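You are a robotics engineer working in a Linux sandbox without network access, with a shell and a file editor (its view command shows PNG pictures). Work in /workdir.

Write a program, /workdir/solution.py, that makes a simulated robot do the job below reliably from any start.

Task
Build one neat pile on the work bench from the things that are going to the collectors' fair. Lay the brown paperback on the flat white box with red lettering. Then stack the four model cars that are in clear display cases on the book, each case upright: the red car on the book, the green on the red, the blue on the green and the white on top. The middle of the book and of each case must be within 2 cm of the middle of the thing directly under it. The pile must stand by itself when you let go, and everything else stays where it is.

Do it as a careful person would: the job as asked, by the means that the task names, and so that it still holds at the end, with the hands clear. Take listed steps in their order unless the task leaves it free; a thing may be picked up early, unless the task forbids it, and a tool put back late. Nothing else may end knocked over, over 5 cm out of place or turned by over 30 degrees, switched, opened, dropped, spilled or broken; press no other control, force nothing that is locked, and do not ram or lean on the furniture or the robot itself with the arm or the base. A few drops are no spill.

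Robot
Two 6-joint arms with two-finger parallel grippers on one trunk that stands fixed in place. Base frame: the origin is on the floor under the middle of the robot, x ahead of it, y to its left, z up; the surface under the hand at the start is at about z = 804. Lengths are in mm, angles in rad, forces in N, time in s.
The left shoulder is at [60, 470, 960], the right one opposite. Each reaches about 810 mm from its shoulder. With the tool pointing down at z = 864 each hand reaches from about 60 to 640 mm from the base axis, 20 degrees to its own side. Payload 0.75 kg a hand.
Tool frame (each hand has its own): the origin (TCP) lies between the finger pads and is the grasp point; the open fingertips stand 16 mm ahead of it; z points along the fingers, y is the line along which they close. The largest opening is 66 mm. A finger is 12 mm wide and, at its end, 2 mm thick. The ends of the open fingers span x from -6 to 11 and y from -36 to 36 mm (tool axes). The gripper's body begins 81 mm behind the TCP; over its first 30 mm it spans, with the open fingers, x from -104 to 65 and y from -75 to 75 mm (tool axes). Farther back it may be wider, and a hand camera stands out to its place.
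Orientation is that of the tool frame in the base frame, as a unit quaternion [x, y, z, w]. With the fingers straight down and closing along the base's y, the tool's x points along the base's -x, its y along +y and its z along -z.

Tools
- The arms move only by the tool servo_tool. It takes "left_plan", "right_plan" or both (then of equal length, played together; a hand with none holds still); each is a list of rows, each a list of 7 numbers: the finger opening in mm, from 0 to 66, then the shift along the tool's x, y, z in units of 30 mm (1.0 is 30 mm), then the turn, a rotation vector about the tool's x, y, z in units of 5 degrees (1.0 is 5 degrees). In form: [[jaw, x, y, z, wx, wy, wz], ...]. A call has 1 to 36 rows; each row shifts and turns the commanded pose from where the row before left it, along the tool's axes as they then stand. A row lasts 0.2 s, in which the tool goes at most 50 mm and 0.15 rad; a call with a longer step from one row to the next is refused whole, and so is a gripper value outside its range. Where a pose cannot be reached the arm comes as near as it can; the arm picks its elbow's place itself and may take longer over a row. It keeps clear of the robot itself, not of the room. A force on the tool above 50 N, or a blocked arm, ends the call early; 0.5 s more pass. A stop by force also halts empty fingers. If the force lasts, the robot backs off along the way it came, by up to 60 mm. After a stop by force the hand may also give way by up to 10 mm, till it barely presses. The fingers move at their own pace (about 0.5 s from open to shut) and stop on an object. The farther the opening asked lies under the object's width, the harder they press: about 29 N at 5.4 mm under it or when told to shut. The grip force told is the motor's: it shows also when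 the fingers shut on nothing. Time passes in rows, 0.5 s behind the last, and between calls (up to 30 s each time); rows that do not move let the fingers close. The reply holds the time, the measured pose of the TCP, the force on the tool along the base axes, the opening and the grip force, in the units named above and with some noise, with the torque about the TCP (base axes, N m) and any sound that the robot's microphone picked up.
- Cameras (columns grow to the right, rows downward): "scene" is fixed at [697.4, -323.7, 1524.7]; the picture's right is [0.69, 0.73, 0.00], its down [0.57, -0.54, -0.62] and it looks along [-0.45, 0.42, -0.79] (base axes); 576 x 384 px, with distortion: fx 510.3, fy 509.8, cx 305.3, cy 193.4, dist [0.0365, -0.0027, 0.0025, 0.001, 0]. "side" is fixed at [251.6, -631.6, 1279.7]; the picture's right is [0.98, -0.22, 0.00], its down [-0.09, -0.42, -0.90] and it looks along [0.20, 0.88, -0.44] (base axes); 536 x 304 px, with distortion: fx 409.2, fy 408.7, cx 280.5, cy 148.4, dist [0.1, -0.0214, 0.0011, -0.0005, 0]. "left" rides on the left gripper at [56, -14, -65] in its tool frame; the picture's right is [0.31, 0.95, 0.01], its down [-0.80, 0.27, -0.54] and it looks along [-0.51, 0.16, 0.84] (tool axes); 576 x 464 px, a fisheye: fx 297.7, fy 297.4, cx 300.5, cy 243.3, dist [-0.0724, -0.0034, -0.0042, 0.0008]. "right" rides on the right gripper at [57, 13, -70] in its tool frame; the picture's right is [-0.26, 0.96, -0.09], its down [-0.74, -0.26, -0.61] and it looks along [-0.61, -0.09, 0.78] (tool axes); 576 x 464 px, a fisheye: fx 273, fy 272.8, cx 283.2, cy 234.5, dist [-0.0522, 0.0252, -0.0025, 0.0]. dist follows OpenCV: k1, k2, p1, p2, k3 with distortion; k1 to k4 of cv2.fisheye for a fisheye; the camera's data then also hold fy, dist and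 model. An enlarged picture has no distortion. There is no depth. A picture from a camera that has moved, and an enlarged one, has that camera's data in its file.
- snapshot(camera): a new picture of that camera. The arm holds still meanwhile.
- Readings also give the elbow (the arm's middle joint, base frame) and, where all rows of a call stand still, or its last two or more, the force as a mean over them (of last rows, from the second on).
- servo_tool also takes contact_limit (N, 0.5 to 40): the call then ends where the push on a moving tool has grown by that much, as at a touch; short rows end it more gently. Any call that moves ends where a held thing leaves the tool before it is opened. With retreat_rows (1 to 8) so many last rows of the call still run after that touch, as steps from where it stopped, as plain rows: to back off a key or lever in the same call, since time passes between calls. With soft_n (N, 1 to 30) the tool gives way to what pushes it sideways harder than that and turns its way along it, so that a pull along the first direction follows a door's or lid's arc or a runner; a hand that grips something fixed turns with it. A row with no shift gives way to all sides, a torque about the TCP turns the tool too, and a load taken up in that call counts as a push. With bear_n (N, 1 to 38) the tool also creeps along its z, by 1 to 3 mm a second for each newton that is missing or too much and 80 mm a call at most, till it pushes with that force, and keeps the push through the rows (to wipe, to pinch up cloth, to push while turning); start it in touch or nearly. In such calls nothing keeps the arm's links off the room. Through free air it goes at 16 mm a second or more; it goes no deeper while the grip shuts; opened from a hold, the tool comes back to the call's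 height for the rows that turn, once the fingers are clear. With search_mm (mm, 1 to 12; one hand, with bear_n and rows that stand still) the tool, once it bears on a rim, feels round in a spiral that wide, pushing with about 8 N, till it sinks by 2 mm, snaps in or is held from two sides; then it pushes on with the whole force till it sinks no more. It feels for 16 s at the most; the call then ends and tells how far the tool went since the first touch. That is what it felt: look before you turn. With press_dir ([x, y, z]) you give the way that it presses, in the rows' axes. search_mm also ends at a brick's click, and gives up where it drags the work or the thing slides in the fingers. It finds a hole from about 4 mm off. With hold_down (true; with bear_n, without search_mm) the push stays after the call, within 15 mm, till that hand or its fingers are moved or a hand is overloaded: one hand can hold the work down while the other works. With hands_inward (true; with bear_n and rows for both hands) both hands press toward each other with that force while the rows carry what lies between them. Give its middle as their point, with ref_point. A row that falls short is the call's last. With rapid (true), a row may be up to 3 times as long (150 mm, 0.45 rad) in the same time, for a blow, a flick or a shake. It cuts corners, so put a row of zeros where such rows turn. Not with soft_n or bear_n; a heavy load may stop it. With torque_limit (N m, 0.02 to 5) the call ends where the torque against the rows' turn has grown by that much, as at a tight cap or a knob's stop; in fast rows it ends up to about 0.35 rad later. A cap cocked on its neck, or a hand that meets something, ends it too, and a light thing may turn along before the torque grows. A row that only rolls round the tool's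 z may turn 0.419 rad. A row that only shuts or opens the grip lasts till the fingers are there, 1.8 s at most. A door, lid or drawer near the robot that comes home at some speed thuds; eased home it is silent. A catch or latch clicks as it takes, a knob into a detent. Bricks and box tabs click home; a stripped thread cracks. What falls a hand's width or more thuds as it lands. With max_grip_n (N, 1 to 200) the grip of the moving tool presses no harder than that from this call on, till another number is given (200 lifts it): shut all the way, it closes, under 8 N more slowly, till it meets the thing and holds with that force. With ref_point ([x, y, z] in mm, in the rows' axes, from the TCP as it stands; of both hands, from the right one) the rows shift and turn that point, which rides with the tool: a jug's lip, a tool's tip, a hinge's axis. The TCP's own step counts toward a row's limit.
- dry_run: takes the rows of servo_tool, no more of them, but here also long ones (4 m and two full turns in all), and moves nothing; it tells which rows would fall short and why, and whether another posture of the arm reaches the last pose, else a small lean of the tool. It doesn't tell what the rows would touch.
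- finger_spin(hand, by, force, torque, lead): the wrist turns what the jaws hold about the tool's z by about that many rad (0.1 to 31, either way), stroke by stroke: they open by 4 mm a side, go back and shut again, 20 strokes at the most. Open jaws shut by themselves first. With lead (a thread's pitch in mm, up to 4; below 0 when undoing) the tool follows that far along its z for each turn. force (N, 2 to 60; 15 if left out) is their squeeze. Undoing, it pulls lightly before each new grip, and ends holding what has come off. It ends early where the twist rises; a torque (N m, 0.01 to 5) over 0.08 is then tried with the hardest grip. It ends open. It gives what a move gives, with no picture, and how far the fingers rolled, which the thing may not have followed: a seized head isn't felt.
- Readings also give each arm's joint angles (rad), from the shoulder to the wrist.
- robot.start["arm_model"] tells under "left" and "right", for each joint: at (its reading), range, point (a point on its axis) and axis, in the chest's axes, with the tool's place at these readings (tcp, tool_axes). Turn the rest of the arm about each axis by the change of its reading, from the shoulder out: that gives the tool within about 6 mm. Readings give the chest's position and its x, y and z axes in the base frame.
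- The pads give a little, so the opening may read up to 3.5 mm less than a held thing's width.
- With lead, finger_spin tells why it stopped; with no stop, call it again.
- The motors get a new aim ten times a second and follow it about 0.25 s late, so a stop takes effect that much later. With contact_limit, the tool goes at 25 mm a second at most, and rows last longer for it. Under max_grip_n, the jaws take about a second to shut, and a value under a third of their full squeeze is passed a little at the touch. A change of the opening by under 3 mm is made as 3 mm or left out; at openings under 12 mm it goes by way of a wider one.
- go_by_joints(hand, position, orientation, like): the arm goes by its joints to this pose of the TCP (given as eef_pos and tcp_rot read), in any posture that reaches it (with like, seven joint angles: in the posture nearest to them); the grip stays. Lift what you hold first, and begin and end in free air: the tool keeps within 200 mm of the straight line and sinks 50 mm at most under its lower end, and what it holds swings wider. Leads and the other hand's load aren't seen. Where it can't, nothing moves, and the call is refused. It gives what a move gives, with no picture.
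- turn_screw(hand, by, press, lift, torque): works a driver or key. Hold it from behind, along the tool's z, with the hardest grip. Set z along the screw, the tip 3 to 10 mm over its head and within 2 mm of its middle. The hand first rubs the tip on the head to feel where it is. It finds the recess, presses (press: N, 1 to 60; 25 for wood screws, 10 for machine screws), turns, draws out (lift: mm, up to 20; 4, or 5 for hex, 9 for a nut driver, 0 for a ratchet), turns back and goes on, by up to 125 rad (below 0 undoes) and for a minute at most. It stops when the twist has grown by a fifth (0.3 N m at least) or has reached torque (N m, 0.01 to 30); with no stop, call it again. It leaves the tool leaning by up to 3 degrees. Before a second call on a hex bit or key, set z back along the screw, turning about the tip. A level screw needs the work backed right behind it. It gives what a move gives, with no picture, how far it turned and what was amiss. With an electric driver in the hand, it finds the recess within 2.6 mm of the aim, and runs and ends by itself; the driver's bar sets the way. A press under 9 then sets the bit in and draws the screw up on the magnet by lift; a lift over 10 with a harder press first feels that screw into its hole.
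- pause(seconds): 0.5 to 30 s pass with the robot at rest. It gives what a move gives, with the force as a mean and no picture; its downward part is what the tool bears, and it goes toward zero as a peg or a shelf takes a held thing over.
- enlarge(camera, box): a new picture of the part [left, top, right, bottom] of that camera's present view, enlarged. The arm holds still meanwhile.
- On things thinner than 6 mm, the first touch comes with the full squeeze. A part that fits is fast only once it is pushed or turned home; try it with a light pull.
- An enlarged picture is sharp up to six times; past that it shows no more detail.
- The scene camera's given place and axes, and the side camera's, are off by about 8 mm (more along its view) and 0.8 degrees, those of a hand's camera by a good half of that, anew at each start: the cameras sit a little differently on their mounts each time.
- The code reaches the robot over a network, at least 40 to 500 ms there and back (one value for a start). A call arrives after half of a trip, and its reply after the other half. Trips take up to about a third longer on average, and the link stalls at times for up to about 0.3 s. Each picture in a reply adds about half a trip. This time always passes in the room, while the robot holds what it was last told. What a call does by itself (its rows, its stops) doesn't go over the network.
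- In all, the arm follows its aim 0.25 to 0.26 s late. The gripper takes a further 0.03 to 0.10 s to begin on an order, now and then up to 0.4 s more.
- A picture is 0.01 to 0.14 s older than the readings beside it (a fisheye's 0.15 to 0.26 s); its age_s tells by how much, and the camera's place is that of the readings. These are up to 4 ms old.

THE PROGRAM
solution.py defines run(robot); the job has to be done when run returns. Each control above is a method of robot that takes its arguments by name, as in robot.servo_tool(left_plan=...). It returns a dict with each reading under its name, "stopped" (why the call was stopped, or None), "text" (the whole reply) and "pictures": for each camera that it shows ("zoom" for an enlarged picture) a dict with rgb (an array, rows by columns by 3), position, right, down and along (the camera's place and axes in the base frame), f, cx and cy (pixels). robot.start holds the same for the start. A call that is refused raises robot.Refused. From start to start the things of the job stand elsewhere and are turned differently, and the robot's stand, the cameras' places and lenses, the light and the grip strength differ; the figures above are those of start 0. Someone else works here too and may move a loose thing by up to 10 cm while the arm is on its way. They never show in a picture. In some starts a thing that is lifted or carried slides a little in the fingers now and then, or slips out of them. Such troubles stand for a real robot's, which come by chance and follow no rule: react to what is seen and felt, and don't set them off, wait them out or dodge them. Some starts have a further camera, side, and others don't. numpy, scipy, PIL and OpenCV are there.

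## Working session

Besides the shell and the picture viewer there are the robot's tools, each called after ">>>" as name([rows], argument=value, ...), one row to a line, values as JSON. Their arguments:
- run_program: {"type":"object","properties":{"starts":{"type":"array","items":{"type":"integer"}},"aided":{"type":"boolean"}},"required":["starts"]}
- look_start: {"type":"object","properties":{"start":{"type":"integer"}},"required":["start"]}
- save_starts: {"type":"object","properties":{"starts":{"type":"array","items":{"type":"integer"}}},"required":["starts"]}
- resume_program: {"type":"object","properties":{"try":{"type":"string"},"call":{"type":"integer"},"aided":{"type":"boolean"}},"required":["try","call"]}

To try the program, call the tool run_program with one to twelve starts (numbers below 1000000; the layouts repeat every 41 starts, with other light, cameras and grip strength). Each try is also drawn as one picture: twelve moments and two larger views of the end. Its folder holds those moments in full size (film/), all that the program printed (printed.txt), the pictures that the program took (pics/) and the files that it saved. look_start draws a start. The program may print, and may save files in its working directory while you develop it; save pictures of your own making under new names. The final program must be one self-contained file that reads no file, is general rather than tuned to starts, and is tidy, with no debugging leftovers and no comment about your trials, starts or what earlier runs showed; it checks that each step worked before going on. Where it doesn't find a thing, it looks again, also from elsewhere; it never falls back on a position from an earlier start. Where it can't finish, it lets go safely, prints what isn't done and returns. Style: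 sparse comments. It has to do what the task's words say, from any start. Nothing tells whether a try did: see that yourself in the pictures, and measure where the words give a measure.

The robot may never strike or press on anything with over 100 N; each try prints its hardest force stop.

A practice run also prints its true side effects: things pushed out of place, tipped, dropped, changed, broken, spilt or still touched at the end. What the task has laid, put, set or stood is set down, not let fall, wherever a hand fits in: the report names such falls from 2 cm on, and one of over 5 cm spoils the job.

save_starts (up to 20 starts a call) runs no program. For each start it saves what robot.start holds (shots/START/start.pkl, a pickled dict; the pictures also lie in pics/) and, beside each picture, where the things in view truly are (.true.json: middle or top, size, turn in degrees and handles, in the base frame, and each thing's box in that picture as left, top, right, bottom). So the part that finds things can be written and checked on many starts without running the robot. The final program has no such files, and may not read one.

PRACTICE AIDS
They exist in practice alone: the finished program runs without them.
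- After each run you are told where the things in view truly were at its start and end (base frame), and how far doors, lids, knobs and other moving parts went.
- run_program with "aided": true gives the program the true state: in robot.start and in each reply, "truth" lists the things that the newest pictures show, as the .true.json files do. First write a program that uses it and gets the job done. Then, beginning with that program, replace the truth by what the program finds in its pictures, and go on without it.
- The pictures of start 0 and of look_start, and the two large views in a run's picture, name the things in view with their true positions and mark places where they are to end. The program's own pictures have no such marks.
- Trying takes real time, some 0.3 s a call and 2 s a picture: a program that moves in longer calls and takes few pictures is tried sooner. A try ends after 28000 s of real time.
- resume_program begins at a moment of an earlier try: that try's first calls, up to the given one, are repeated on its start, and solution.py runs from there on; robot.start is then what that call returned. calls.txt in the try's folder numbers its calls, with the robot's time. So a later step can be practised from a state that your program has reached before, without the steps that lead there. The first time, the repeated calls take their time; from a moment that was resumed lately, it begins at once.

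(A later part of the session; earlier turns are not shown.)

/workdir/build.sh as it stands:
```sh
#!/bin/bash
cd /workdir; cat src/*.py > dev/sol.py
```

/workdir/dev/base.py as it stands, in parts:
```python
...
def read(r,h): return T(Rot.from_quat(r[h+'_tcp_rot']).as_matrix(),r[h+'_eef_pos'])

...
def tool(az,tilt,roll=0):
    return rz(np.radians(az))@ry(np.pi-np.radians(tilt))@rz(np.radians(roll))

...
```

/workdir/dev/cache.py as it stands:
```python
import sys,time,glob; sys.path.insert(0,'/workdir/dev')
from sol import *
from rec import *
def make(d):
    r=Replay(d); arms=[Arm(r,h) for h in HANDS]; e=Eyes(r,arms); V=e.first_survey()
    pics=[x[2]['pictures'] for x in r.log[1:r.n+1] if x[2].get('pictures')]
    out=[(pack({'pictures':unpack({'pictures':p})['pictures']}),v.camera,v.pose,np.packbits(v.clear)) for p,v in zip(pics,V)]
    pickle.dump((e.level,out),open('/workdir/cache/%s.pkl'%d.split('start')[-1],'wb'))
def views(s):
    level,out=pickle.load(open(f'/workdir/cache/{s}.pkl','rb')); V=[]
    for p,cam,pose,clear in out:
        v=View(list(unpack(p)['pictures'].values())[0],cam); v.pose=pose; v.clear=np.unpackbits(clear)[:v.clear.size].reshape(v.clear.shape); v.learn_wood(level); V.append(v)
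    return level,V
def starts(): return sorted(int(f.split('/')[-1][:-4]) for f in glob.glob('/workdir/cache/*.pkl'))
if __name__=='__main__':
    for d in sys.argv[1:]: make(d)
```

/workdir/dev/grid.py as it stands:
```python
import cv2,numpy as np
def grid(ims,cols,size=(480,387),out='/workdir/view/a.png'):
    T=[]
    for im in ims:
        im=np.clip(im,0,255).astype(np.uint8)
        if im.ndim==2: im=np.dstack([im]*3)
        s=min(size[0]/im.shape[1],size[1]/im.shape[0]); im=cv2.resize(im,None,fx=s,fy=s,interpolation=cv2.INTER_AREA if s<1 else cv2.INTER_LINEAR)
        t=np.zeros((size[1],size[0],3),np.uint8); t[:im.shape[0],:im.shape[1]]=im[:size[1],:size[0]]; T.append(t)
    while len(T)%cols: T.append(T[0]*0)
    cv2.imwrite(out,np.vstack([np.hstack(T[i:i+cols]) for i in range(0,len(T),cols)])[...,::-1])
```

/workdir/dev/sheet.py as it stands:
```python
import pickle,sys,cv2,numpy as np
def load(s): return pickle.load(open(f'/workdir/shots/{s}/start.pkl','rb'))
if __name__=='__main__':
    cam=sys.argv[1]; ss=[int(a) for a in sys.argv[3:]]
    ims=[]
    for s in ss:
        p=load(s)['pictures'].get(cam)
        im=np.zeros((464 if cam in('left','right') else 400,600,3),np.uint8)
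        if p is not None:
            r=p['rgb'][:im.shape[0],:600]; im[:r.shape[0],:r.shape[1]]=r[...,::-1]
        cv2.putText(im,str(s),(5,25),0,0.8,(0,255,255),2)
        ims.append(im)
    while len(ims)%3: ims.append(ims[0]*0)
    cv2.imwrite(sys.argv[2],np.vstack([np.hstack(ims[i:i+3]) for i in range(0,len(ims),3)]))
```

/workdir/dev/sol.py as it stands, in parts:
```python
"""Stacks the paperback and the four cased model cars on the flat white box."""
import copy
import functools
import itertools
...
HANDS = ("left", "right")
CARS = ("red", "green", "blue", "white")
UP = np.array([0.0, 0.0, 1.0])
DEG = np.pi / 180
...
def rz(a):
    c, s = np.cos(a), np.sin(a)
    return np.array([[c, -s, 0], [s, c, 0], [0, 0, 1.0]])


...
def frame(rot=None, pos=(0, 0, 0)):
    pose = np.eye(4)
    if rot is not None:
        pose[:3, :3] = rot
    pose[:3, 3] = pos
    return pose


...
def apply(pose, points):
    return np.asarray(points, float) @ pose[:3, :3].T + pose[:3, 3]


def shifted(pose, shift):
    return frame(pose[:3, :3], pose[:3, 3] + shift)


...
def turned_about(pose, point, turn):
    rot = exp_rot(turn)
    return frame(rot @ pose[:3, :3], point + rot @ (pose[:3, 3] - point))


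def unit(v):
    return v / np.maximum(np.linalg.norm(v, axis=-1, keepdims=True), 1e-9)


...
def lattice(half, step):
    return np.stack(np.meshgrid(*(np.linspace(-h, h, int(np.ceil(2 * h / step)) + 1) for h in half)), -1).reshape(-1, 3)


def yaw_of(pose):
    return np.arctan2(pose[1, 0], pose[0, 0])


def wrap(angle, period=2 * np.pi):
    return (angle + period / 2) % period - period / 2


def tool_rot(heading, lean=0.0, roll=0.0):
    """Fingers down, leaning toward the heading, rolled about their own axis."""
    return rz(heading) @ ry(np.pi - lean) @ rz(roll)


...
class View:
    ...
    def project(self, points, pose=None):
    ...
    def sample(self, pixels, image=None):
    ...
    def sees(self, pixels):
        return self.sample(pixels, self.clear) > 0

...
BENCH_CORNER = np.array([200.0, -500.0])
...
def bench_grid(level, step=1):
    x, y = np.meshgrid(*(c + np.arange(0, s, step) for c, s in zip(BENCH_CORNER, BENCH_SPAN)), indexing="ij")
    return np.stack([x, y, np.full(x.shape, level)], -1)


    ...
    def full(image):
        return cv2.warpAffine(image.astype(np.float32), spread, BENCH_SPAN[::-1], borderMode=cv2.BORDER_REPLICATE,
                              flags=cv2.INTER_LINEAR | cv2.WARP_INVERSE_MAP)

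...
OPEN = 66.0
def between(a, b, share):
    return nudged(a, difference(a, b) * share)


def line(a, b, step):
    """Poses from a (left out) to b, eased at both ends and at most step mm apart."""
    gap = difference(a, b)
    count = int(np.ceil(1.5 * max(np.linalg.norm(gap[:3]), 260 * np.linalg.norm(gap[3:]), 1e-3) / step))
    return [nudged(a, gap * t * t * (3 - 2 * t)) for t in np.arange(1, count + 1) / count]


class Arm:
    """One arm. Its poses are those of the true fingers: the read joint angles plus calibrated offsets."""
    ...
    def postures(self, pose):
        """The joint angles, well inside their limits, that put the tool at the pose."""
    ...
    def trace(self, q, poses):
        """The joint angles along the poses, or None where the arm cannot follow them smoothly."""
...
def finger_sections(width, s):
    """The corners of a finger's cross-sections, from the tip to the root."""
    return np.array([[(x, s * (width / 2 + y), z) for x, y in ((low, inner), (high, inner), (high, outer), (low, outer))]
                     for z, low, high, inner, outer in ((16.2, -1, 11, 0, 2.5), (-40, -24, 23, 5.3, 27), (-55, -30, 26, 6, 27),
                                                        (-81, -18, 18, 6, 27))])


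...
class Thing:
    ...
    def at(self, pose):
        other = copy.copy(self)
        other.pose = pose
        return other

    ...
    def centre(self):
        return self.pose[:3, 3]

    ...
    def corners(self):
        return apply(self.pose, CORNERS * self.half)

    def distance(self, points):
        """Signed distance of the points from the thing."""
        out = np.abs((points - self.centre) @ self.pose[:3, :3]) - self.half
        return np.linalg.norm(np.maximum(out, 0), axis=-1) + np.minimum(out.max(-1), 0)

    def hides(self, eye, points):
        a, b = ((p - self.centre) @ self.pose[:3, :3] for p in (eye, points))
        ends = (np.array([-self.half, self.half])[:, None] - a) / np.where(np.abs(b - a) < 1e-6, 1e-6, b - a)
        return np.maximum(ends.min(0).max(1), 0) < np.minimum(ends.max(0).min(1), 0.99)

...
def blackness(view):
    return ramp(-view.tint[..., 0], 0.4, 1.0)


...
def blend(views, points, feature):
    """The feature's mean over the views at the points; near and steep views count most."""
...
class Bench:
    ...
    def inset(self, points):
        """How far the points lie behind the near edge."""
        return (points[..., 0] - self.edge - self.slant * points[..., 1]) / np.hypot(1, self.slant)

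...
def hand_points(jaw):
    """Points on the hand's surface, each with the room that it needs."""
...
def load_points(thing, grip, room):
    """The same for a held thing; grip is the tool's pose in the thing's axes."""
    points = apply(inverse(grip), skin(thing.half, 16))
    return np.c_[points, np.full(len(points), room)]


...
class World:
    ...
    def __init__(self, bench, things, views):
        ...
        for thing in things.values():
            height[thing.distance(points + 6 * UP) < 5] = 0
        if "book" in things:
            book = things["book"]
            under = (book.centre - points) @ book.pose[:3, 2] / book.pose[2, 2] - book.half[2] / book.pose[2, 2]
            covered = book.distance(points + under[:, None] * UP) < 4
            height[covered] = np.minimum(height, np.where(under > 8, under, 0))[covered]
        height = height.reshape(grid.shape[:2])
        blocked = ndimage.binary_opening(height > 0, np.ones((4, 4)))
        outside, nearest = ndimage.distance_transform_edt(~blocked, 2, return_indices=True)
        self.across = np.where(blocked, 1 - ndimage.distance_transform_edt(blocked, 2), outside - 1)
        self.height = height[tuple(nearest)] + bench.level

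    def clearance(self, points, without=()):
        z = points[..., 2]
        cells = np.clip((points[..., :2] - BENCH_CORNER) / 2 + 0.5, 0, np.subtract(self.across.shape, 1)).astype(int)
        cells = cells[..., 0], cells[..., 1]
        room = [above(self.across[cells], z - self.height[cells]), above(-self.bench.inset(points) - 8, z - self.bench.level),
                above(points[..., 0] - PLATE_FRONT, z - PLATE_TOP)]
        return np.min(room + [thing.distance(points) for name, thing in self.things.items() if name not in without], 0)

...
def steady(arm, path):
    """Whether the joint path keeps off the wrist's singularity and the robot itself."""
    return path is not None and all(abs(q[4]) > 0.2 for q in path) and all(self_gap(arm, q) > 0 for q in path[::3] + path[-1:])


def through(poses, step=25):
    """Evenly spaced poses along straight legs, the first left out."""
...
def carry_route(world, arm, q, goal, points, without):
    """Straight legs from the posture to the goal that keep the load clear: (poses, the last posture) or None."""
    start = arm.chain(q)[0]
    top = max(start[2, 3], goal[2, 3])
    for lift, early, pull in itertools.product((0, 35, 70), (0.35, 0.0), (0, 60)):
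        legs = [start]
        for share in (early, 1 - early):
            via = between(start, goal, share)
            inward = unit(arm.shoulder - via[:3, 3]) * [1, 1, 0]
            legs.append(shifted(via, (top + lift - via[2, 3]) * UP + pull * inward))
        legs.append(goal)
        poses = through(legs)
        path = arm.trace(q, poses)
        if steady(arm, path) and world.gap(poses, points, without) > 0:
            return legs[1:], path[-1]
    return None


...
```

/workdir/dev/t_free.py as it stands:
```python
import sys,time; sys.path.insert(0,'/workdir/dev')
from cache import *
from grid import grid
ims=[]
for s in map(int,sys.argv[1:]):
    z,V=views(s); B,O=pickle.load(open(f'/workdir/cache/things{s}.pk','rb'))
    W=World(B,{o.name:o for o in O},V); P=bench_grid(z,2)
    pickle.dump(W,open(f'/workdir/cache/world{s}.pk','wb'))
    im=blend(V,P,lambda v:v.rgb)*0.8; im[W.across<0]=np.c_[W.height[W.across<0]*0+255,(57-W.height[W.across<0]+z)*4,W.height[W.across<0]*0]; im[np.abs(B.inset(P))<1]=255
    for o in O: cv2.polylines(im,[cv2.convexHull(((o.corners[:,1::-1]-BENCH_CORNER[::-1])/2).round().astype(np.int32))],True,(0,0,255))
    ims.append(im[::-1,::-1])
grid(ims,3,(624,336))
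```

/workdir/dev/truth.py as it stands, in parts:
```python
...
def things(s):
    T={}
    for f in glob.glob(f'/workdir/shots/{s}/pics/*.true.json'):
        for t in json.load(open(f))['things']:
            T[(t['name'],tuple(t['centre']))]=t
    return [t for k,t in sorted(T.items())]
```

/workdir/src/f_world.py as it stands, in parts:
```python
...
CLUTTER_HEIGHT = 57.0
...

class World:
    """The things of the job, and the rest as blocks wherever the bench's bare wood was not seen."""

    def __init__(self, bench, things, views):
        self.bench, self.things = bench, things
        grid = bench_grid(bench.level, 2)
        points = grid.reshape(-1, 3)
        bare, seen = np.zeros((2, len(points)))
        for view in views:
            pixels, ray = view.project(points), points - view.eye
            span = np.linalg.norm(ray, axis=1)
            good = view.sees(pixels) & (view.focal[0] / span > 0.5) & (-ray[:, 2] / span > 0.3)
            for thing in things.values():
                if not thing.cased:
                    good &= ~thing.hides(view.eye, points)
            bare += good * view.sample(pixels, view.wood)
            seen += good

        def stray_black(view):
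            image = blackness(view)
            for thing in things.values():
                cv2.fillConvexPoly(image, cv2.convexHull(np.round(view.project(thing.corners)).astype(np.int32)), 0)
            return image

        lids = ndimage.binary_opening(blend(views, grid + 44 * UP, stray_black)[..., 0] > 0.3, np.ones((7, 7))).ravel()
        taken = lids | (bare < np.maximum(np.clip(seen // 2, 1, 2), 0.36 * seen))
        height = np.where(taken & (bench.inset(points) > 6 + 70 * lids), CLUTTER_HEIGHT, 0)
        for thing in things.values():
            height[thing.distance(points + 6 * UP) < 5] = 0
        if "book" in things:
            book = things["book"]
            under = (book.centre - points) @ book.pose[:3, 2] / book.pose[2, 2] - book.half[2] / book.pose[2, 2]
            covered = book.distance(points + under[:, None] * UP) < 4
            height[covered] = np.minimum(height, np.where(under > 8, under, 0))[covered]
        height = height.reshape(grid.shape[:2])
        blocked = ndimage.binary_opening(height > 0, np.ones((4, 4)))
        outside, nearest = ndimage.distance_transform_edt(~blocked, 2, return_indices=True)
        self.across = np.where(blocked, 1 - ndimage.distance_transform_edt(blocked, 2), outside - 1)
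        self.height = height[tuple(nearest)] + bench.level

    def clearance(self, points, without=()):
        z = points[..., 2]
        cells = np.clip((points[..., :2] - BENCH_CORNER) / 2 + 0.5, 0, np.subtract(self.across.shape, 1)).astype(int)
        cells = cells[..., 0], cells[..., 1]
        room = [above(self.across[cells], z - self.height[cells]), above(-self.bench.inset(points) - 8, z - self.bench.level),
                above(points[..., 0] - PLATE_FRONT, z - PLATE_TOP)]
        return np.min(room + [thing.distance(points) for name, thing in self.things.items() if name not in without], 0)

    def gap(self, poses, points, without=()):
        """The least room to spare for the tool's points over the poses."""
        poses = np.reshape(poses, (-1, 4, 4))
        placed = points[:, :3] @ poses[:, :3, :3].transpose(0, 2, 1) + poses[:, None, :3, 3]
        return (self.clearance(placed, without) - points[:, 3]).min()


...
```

View /workdir/view/a.png

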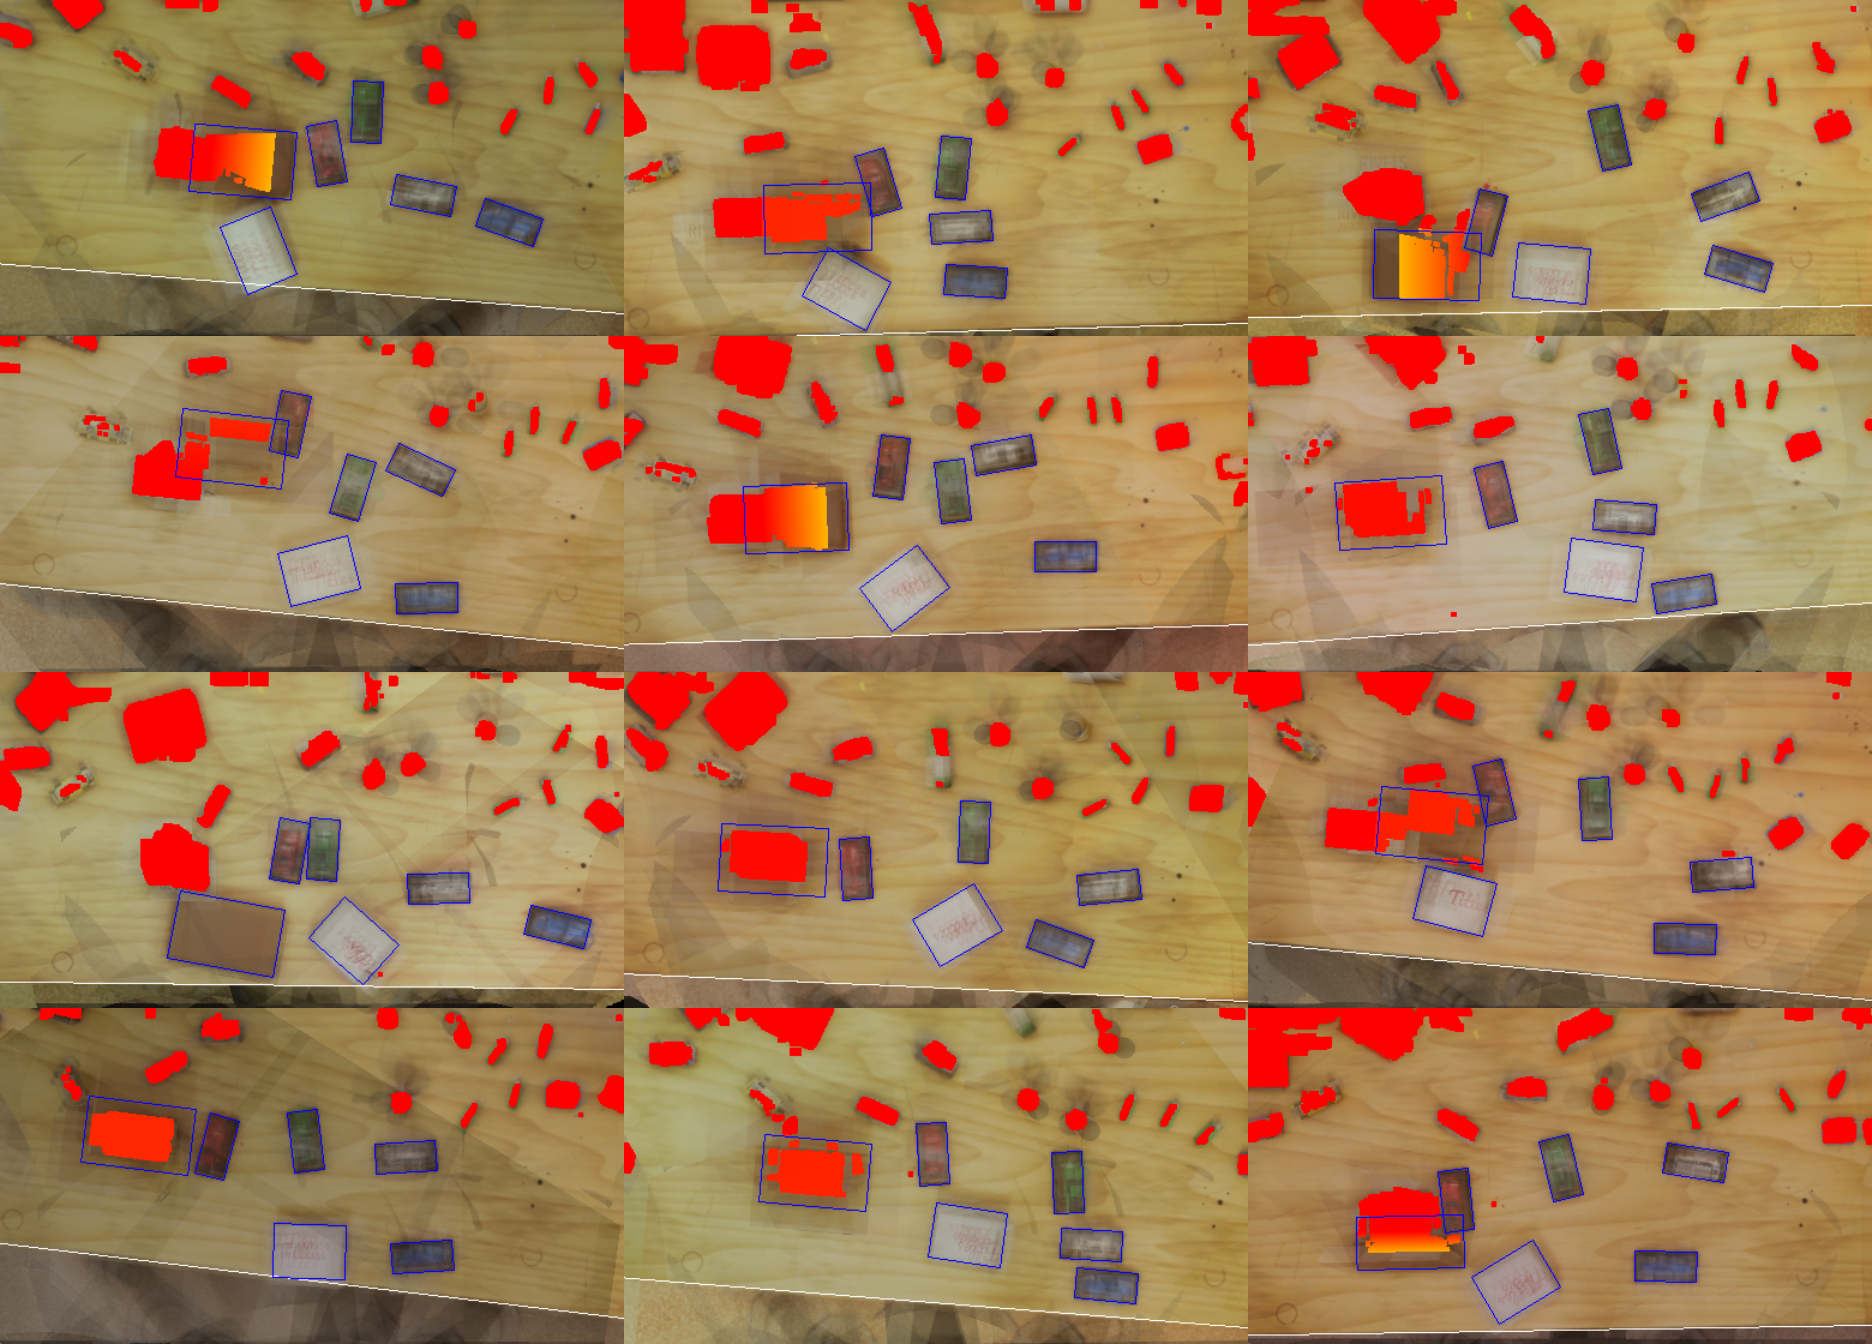

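```bash
cd /workdir && python - <<'E'
p='src/f_world.py'; s=open(p).read()
s=s.replace('''        blocked = ndimage.binary_opening(height > 0, np.ones((4, 4)))
''','''        blocked = ndimage.binary_opening(height > 0, np.ones((4, 4)))
        patches = ndimage.label(ndimage.binary_dilation(blocked, iterations=3))[0] * blocked
        blocked &= (np.bincount(patches.ravel()) > 65)[patches]
''')
s=s.replace('''    return path is not None and all(abs(q[4]) > 0.2''','''    return path is not None and all(abs(q[4]) > 0.2''')
open(p,'w').write(s)
p='src/a_geom.py'; s=open(p).read()
s=s.replace('import copy\n','import collections\nimport copy\n').replace('UP = np.array','PILE = ("box", "book") + CARS\nUP = np.array')
open(p,'w').write(s)
E
cat > src/g_plan.py <<'E'
# ---------------------------------------------------------------- planning

TIP = np.array([5.0, 0.0, 16.0])

# A way in runs through hover, ready, grasp and lifted; a way down through above, down, released, out and away.
Way = collections.namedtuple("Way", "cost poses jaw thing")
Plan = collections.namedtuple("Plan", "cost arm grip posture way_in way_down")


def backed(pose, distance):
    return shifted(pose, -distance * pose[:3, 2])


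def tightness(gap):
    return np.inf if gap < 0 else max(0.0, 1 - gap / 10) ** 2 * 6


def grips_of(thing):
    """(cost, the shut hand's pose in the thing's axes): a case by its long sides, the book by its covers."""
    grips = []
    if thing.cased:
        for lean, heading, roll, along, depth in itertools.product((0, 15, 28, 39, 49, 58), (0, np.pi), (0, np.pi),
                                                                   (0, -14, 14, -28, 28), (30, 16)):
            if lean or not roll:
                rot = tool_rot(heading, lean * DEG, roll)
                grips.append(((lean / 35) ** 2 + (along / 12) ** 2 + 2 * (depth < 25),
                              frame(rot, (along, 0, thing.half[2] - depth) - rot @ (TIP - 4 * UP))))
        return grips
    for heading, aside, depth, roll in itertools.product(np.arange(0, 360, 15) * DEG, (0, -15, 15, -30, 30), (25, 32), (-1, 1)):
        way, foot = rz(heading)[:, 0], rz(heading)[:, 1] * aside
        entry = np.min((thing.half + np.sign(way) * foot)[:2] / np.maximum(np.abs(way[:2]), 1e-6))
        tips, rot = foot + (depth - entry) * way, tool_rot(heading, np.pi / 2, roll * np.pi / 2)
        inside = np.min((thing.half - np.abs(tips))[:2])
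        if inside > 15:
            grips.append(((aside / 18) ** 2 + max(0, 25 - inside) / 4, frame(rot, tips - rot @ TIP)))
    return grips


def opened(book, grip, tilt, gap):
    """The open hand, tilted down, with its lower finger just under the book where the grip holds it;
    and the same hand drawn out from under the book."""
    way, upper = unit(grip[:3, 2] * [1, 1, 0]), np.sign(grip[2, 1])
    rot = tool_rot(np.arctan2(way[1], way[0]), np.pi / 2 - tilt, upper * np.pi / 2)
    pose = frame(rot, apply(grip, TIP) - 20 * (1 - np.cos(tilt)) * way - rot @ (TIP - [0, upper * OPEN / 2, 0]))
    finger = apply(pose, np.linspace(*finger_sections(OPEN, -upper)[:2, :2], 29).reshape(-1, 3))
    under = finger[np.all(np.abs(finger[:, :2]) < book.half[:2] + 2, 1) | (np.arange(len(finger)) < 2)]
    pose = shifted(pose, -(under[:, 2].max() + book.half[2] + gap) * UP)
    length, slope = np.ptp(under @ way) + 16, max(0.0, tilt - 8 * DEG)
    return book.pose @ pose, book.pose @ shifted(pose, length * (np.tan(slope) * UP - way))


def ways_in(world, arms, thing, grip):
    grasp, ways = thing.pose @ grip, []
    if thing.cased:
        ready = shifted(grasp, (thing.top + 16 - apply(grasp, TIP)[2]) * UP)
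        if not any(arm.postures(grasp) and arm.postures(ready) for arm in arms):
            return []
        for jaw in (OPEN, 61.0, 57.0):
            points = hand_points(jaw)
            firm, loose = world.gap(grasp, points, CARS), world.gap(grasp, points, [thing.name])
            if firm > 0 and loose > -9:
                ends = world.gap(grasp, points[points[:, 2] > 15], [thing.name])
                cost = tightness(2 * firm) + tightness(ends + 2.5) * 2 + max(0, -loose) + (OPEN - jaw) / 4
                ways.append(Way(cost, [backed(ready, 50), ready, grasp, shifted(grasp, 70 * UP)], jaw, thing))
            if loose > 6:
                break
        return sorted(ways, key=lambda way: way.cost)[:1]
    for tilt in (6, 12, 18, 25, 32):
        inside, ready = opened(thing, grip, tilt * DEG, 5)
        if any(arm.postures(inside) and arm.postures(ready) for arm in arms):
            hover = shifted(ready, 90 * UP - 20 * unit(ready[:3, 2] * [1, 1, 0]))
            gap = min(world.gap([inside, between(inside, ready, 0.5), ready, between(ready, hover, 0.4)], hand_points(OPEN), ["book"]),
                      world.gap(inside, hand_points(40.0), ["book"]))
            lifted = shifted(between(grasp, inside, 0.5), 100 * UP)
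            ways.append(Way(tightness(gap + 2) + (tilt / 20) ** 2, [hover, ready, inside, lifted], OPEN, thing))
            if gap > 8:
                break
    return ways


def pivoted(book, grip, angle, support):
    """The hand that holds the book raised on its side, the far side resting on the support's edge."""
    edge = book if support is None else support
    outward = max((s * edge.pose[:3, i] for i in (0, 1) for s in (1, -1)), key=lambda v: v @ (book.pose @ grip)[:3, 2])
    reach = min((corners @ outward).max() for corners in (edge.corners - book.centre, book.corners - book.centre))
    return turned_about(book.pose @ grip, book.centre + reach * outward - book.half[2] * UP, angle * np.cross(UP, outward))


def ways_down(world, arms, thing, grip, support):
    """Ways to set the thing down where its pose says, on the support or, without one, on the bench."""
    if thing.cased:
        down = thing.pose @ grip
        out = backed(down, min(75, (thing.top + 12 - apply(down, TIP)[2]) / max(0.1, -down[2, 2])))
        poses = [shifted(down, 28 * UP), down, down, out, shifted(backed(out, 30), 10 * UP)]
        if not any(arm.postures(down) and arm.postures(poses[0]) for arm in arms):
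            return []
        return [Way(tightness(2 * world.gap([down, out], hand_points(OPEN), [thing.name])), poses, OPEN, thing)]
    ways, beneath = [], ["book"] + ([support.name] if support else [])
    for offset in (0, 4, 8):
        book = thing.at(thing.pose @ frame(pos=-offset * unit(grip[:3, 2] * [1, 1, 0])))
        down = pivoted(book, grip, (12 if support else 16) * DEG, support)
        if not any(arm.postures(down) for arm in arms):
            break
        room = min(world.gap(down, hand_points(22.0), ["book"]),
                   world.clearance(apply(book.pose, lattice(book.half * [1, 1, 0], 12) + 4 * UP), beneath).min() - 3)
        for tilt in (19, 25, 31, 37) if room > 0 else ():
            released, out = opened(book, grip, tilt * DEG, 3)
            away = shifted(out, 90 * UP - 20 * unit(out[:3, 2] * [1, 1, 0]))
            gap = world.gap([between(down, released, 0.8), released, out, between(out, away, 0.4)], hand_points(OPEN), ["book"])
            ways.append(Way(tightness(min(gap, room)) + (tilt / 25) ** 2 + (offset / 5) ** 2,
                            [shifted(down, 55 * UP), down, released, out, away], OPEN, book))
            if gap > 8:
                break
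    return sorted(ways, key=lambda way: way.cost)[:3]


def postures_along(arm, q, poses):
    """The last posture if the arm can go through the poses from the first, else None."""
    path = arm.trace(q, poses[:1] + through(poses))
    return path[-1] if steady(arm, path) else None


def laden_points(thing, grip):
    return np.r_[hand_points(50.0 if thing.cased else 22.0), load_points(thing, grip, 8)]


def route_down(world, arm, q, thing, grip, way):
    """The legs that carry the thing to the start of the way down, if the arm can go on from there."""
    if not any(postures_along(arm, p, way.poses) is not None for p in arm.postures(way.poses[0]) if p[4] * q[4] > 0):
        return None
    return carry_route(world, arm, q, way.poses[0], laden_points(thing, grip), [thing.name])


def plan_transfer(world, arms, thing, goals, support, grips=None):
    """The cheapest plan to take the thing to one of the goals, which are (cost, pose); None if there is none."""
    best = None
    for cost, grip in sorted(grips_of(thing) if grips is None else grips, key=lambda g: g[0]):
        if best and cost > best.cost - 1:
            break
        entries = [way for way in ways_in(world, arms, thing, grip) if cost + way.cost < (best.cost - 1 if best else np.inf)]
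        if not entries:
            continue
        downs = [way._replace(cost=way.cost + extra) for extra, pose in goals
                 for way in ways_down(world, arms, thing.at(pose), grip, support)]
        for way_in, way_down in sorted(itertools.product(entries, downs), key=lambda pair: pair[0].cost + pair[1].cost):
            total = cost + way_in.cost + way_down.cost
            for arm in arms:
                for posture in arm.postures(way_in.poses[0]) if total < (best.cost if best else np.inf) else ():
                    q = postures_along(arm, posture, way_in.poses) if arm.postures(way_down.poses[0]) else None
                    if q is not None and route_down(world, arm, q, thing, grip, way_down):
                        best = Plan(total, arm, grip, posture, way_in, way_down)
    return best


def resting_on(thing, support, yaw):
    return frame(rz(yaw), (*support.centre[:2], support.centre[2] + support.half[2] + thing.half[2]))


E
python - <<'E'
p='/workdir/src/f_world.py'; s=open(p).read()
s=s.replace('''"""Straight legs from the posture to the goal that keep the load clear: (poses, the last posture) or None."""''','''"""Straight legs from the posture to the goal that keep the load clear, or None."""''').replace("return legs[1:], path[-1]","return legs[1:]")
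open(p,'w').write(s)
E
cat > dev/t_plan.py <<'E'
import sys,time,pickle; sys.path.insert(0,'/workdir/dev')
from sol import *
from sheet import load
np.set_printoptions(precision=1,suppress=True,linewidth=200)
class R: pass
def arms_of(s):
    r=R(); r.start=load(s); return [Arm(r,h) for h in HANDS]
def show(p):
    if p is None: return 'NONE'
    z=p.grip[:3,2]; w=p.way_in.poses[2]; d=p.way_down.poses[2]
    return '%s c%.1f(%.1f %.1f) tip%s head %.0f>%.0f pitch %.0f>%.0f jaw%.0f'%(p.arm.hand[0],p.cost,p.way_in.cost,p.way_down.cost,apply(p.grip,TIP).round(),np.arctan2(w[1,2],w[0,2])/DEG,np.arctan2(d[1,2],d[0,2])/DEG,-np.arcsin(w[2,2])/DEG,-np.arcsin(d[2,2])/DEG,p.way_in.jaw)
if __name__=='__main__':
  for s in map(int,sys.argv[1:]):
    W=pickle.load(open(f'/workdir/cache/world{s}.pk','rb')); arms=arms_of(s%41); T=W.things
    t=time.time(); box=T['box']
    p=plan_transfer(W,arms,T['book'],[(3*(k%2),resting_on(T['book'],box,yaw_of(box.pose)+k*np.pi/2)) for k in range(4)],box)
    print(s,'book',show(p),'%.1fs'%(time.time()-t), p and round(wrap(yaw_of(p.way_down.thing.pose)-yaw_of(box.pose),np.pi)/DEG))
E
./build.sh; export OMP_NUM_THREADS=1; python dev/t_free.py 1 2 4 5 11 14 16 23 27 33 35 40; python dev/t_plan.py 1 2 4 5 11 14 16 23 27 33 35 40
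```

```text
1 book NONE 2.0s None
2 book NONE 2.3s None
4 book r c4.4(0.1 2.8) tip[-68.  22.   0.] head 56>55 pitch 22>31 jaw66 2.5s 0
5 book NONE 2.8s None
11 book NONE 1.8s None
14 book NONE 1.9s None
16 book NONE 2.5s None
23 book l c6.9(2.6 3.1) tip[-65. -33.   0.] head -78>-44 pitch 6>37 jaw66 2.1s 0
27 book r c11.2(2.4 7.3) tip[-68.  22.   0.] head 55>46 pitch 5>19 jaw66 2.6s 0
33 book l c4.3(0.6 1.7) tip[67. 39.  0.] head -67>-62 pitch 12>19 jaw66 2.0s 0
35 book l c3.9(0.5 2.3) tip[65. 33.  0.] head -80>-84 pitch 6>19 jaw66 2.1s 0
40 book l c5.3(0.4 3.0) tip[ 67. -39.   0.] head -104>-89 pitch 27>19 jaw66 3.3s 0
```

```bash
cd /workdir && cat > dev/t_plan2.py <<'E'
from t_plan import *
from grid import grid
def canvas(W):
    im=np.full(W.across.shape+(3,),235,np.uint8); im[W.across<0]=(255,170,170); im[np.abs(W.bench.inset(bench_grid(0,2)))<1]=0
    im=cv2.resize(im,None,fx=2,fy=2,interpolation=0)
    for o in W.things.values(): cv2.polylines(im,[cv2.convexHull(((o.corners[:,1::-1]-BENCH_CORNER[::-1])).round().astype(np.int32))],True,(0,0,0))
    return im
def px(p): return tuple(int(v) for v in (p[1::-1]-BENCH_CORNER[::-1]))
if __name__=='__main__':
  ims=[]
  for s in map(int,sys.argv[1:]):
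    W=pickle.load(open(f'/workdir/cache/world{s}.pk','rb')); arms=arms_of(s%41); T=W.things; box=T['box']; b=T['book']; im=canvas(W)
    G=[resting_on(b,box,yaw_of(box.pose)+k*np.pi/2) for k in range(4)]
    n=np.zeros((2,5),int)
    for c,g in grips_of(b):
        I=[w for w in ways_in(W,arms,b,g) if w.cost<np.inf]; D=[w for p in G for w in ways_down(W,arms,b.at(p),g,box) if w.cost<np.inf]
        for k,a in enumerate(arms):
            i=[(w,np.sign(q[4])) for w in I for q in a.postures(w.poses[0]) if postures_along(a,q,w.poses) is not None]
            d=[(w,np.sign(q[4])) for w in D for q in a.postures(w.poses[0]) if postures_along(a,q,w.poses) is not None]
            n[k]+=[any(a.postures(w.poses[2]) for w in I),bool(i),any(a.postures(w.poses[2]) for w in D),bool(d),any(x[1]==y[1] for x in i for y in d)]
            for w,_ in i[:1]+d: P=w.poses[2]; cv2.line(im,px(apply(P,TIP)),px(apply(P,[0,0,-80])),[(0,0,255),(0,160,0)][k])
    print(s,n.tolist()); ims.append(im[:450,300:][::-1,::-1])
  grid(ims,3,(560,340))
E
export OMP_NUM_THREADS=1; python dev/t_plan2.py 1 2 5 11 14 27
```

```text
1 [[10, 10, 154, 126, 0], [0, 0, 152, 140, 0]]
2 [[24, 10, 0, 0, 0], [27, 16, 0, 0, 0]]
5 [[76, 72, 148, 148, 0], [34, 21, 82, 82, 0]]
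11 [[0, 0, 130, 130, 0], [0, 0, 140, 140, 0]]
14 [[30, 22, 0, 0, 0], [0, 0, 0, 0, 0]]
27 [[53, 49, 64, 54, 2], [7, 7, 34, 34, 4]]
```

View /workdir/view/a.png

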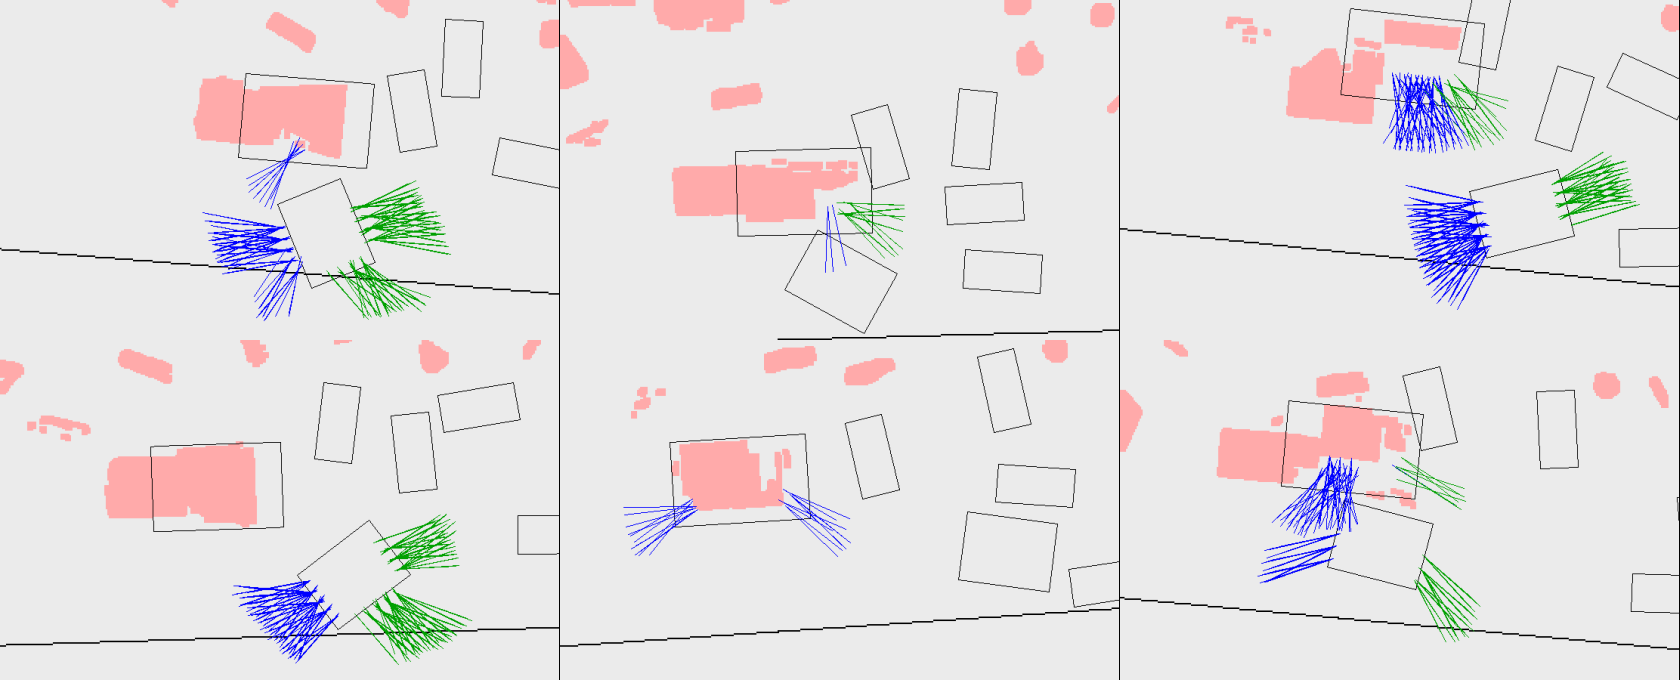

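```bash
cd /workdir && python - <<'E'
p='src/f_world.py'; s=open(p).read()
a=s.index('class World:'); b=s.index('    def clearance(')
s=s[:a]+'''class World:
    """The things of the job, and the rest as blocks wherever the bench's bare wood was not seen."""

    def __init__(self, bench, things, views):
        self.bench, self.things = bench, things
        self.bare = self.seen = self.lids = 0
        self.note(views)

    def note(self, views):
        grid = bench_grid(self.bench.level, 2)
        points, shape = grid.reshape(-1, 3), grid.shape[:2]
        for view in views:
            pixels, ray = view.project(points), points - view.eye
            span = np.linalg.norm(ray, axis=1)
            good = view.sees(pixels) & (view.focal[0] / span > 0.5) & (-ray[:, 2] / span > 0.3)
            for thing in self.things.values():
                if not thing.cased or thing.top > self.bench.level + 60:
                    good &= ~thing.hides(view.eye, points)
            self.bare, self.seen = self.bare + good * view.sample(pixels, view.wood).astype(int), self.seen + good

        def stray_black(view):
            image = blackness(view)
            for known in self.things.values():
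                cv2.fillConvexPoly(image, cv2.convexHull(np.round(view.project(known.corners)).astype(np.int32)), 0)
            return image

        lids = ndimage.binary_opening(blend(views, grid + 44 * UP, stray_black)[..., 0] > 0.3, np.ones((7, 7))).ravel()
        self.lids = self.lids | (lids & (len(views) > 8))
        for thing in self.things.values():
            self.bare[thing.distance(points + 6 * UP) < 5] += 100
        taken = (self.lids > 0) | (self.bare < np.maximum(np.clip(self.seen // 2, 1, 2), 0.36 * self.seen))
        height = np.where(taken & (self.bench.inset(points) > 6 + 70 * self.lids), CLUTTER_HEIGHT, 0)
        hidden = np.zeros(len(points), bool)
        if "book" in self.things:
            book = self.things["book"]
            under = ((book.centre - points) @ book.pose[:3, 2] - book.half[2]) / max(book.pose[2, 2], 0.1)
            covered = book.distance(points + under[:, None] * UP) < 4
            hidden = covered & (self.seen == 0)
            height[covered] = np.minimum(height, np.where((under > 8) & ~hidden, under, 0))[covered]
        blocked = ndimage.binary_opening(height.reshape(shape) > 0, np.ones((4, 4)))
        patches = ndimage.label(ndimage.binary_dilation(blocked, iterations=3))[0] * blocked
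        blocked &= (np.bincount(patches.ravel()) > 65)[patches]
        outside, nearest = ndimage.distance_transform_edt(~blocked, 2, return_indices=True)
        self.across = np.where(blocked, 1 - ndimage.distance_transform_edt(blocked, 2), outside - 1)
        self.height = height.reshape(shape)[tuple(nearest)] + self.bench.level
        self.hidden = ndimage.distance_transform_edt(hidden.reshape(shape), 2)

    def having(self, *things, without=()):
        other = copy.copy(self)
        other.things = {t.name: t for t in (*self.things.values(), *things) if t.name not in without}
        return other

    def cells(self, points):
        cells = np.clip((points[..., :2] - BENCH_CORNER) / 2 + 0.5, 0, np.subtract(self.across.shape, 1)).astype(int)
        return cells[..., 0], cells[..., 1]

    def doubt(self, points):
        """How deep the points reach into the part under the book that no picture showed."""
        return self.hidden[self.cells(points)].max()

'''+s[b:]
s=s.replace('''        z = points[..., 2]
        cells = np.clip((points[..., :2] - BENCH_CORNER) / 2 + 0.5, 0, np.subtract(self.across.shape, 1)).astype(int)
        cells = cells[..., 0], cells[..., 1]
''','''        z, cells = points[..., 2], self.cells(points)
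''')
open(p,'w').write(s)
p='src/g_plan.py'; s=open(p).read()
s=s.replace("(25, 32), (-1, 1)):","(21, 26, 32), (-1, 1)):")
s=s.replace("        if inside > 15:\n","        if inside > 15 and depth > entry / 4.1:\n")
s=s.replace("ways.append(Way(tightness(gap + 2) + (tilt / 20) ** 2, [hover, ready, inside, lifted], OPEN, thing))",
"cost = tightness(gap + 2) + (tilt / 20) ** 2 + world.doubt(apply(grasp, TIP)) / 5\n            ways.append(Way(cost, [hover, ready, inside, lifted], OPEN, thing))")
a=s.index("    for offset in (0, 4, 8):"); b=s.index("def postures_along")
s=s[:a]+'''    tips = apply(thing.pose @ grip, TIP + np.outer((-6, 6), (1, 0, 0))) * [1, 1, 0]
    for offset in range(0, 18, 2):
        book = thing.at(shifted(thing.pose, -offset * far_side(support or thing, thing.pose @ grip)))
        if support is None or support.distance(tips + book.centre - thing.centre + support.centre[2] * UP).min() > 4.5:
            break
    else:
        return []
    down = pivoted(book, grip, (12 if support else 16) * DEG, support or book)
    if not any(arm.postures(down) for arm in arms):
        return []
    footprint = apply(book.pose, lattice(book.half * [1, 1, 0], 12) + 4 * UP)
    room = min(world.gap(down, hand_points(22.0), beneath), world.clearance(footprint, beneath).min() - 3)
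    for tilt in (19, 25, 31, 37) if room > 0 else ():
        released, out = opened(book, grip, tilt * DEG, 3)
        away = shifted(out, 90 * UP - 20 * unit(out[:3, 2] * [1, 1, 0]))
        gap = world.gap([between(down, released, 0.8), released, out, between(out, away, 0.4)], hand_points(OPEN), beneath)
        if world.gap(released, hand_points(OPEN), ["book"]) > 0:
            ways.append(Way(tightness(min(gap, room)) + (tilt / 25) ** 2 + (offset / 6) ** 2 + world.doubt(footprint) / 8,
                            [shifted(down, 55 * UP), down, released, out, away], OPEN, book))
        if gap > 8:
            break
    return sorted(ways, key=lambda way: way.cost)[:3]


'''+s[b:]
a=s.index("def pivoted"); b=s.index("def ways_down")
s=s[:a]+'''def far_side(thing, tool):
    """The outward normal of the thing's side that the tool points to."""
    return max((s * thing.pose[:3, i] for i in (0, 1) for s in (1, -1)), key=lambda v: v @ tool[:3, 2])


def pivoted(book, grip, angle, support):
    """The hand that holds its side of the book raised, while the far side rests on the support's edge."""
    outward = far_side(support, book.pose @ grip)
    reach = min(((thing.corners - book.centre) @ outward).max() for thing in (support, book))
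    return turned_about(book.pose @ grip, book.centre + reach * outward - book.half[2] * UP, angle * np.cross(UP, outward))


'''+s[b:]
open(p,'w').write(s)
E
./build.sh; export OMP_NUM_THREADS=1; python dev/t_free.py 1 2 4 5 11 14 16 23 27 33 35 40; python dev/t_plan.py 1 2 4 5 11 14 16 23 27 33 35 40;  python dev/t_plan2.py 1 2 5 11 14 27 23 33 35
```

```text
1 book l c23.4(6.9 12.7) tip[30. 35.  0.] head 9>-68 pitch 29>19 jaw66 2.6s 0
2 book NONE 2.9s None
4 book r c4.6(0.2 3.1) tip[-67.  21.   0.] head 56>55 pitch 22>31 jaw66 2.5s 0
5 book l c9.5(0.1 8.4) tip[ 0. 35.  0.] head -6>14 pitch 11>25 jaw66 2.3s 0
11 book NONE 2.3s None
14 book NONE 2.2s None
16 book NONE 3.0s None
23 book l c4.8(0.4 3.3) tip[-64. -33.   0.] head -78>-44 pitch 6>37 jaw66 2.1s 0
27 book l c12.7(3.6 8.1) tip[ 0. 36.  0.] head -5>-14 pitch 32>25 jaw66 2.8s 0
33 book l c3.0(0.4 0.7) tip[66. 38.  0.] head -67>-62 pitch 12>19 jaw66 1.7s 0
35 book l c3.5(0.5 1.9) tip[64. 33.  0.] head -80>-84 pitch 6>19 jaw66 1.6s 0
40 book l c5.1(0.6 2.8) tip[ 66. -38.   0.] head -104>-89 pitch 27>19 jaw66 3.0s 0
1 [[16, 16, 206, 134, 1], [0, 0, 166, 152, 0]]
2 [[82, 66, 72, 38, 0], [29, 17, 44, 40, 0]]
5 [[107, 102, 240, 224, 11], [39, 24, 174, 164, 0]]
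11 [[3, 2, 190, 178, 0], [0, 0, 194, 192, 0]]
14 [[86, 65, 2, 2, 0], [0, 0, 0, 0, 0]]
27 [[82, 76, 82, 74, 11], [8, 8, 12, 12, 0]]
23 [[82, 71, 154, 142, 29], [0, 0, 120, 116, 0]]
33 [[39, 36, 300, 284, 35], [0, 0, 218, 176, 0]]
35 [[71, 59, 211, 199, 39], [27, 20, 91, 83, 3]]
```

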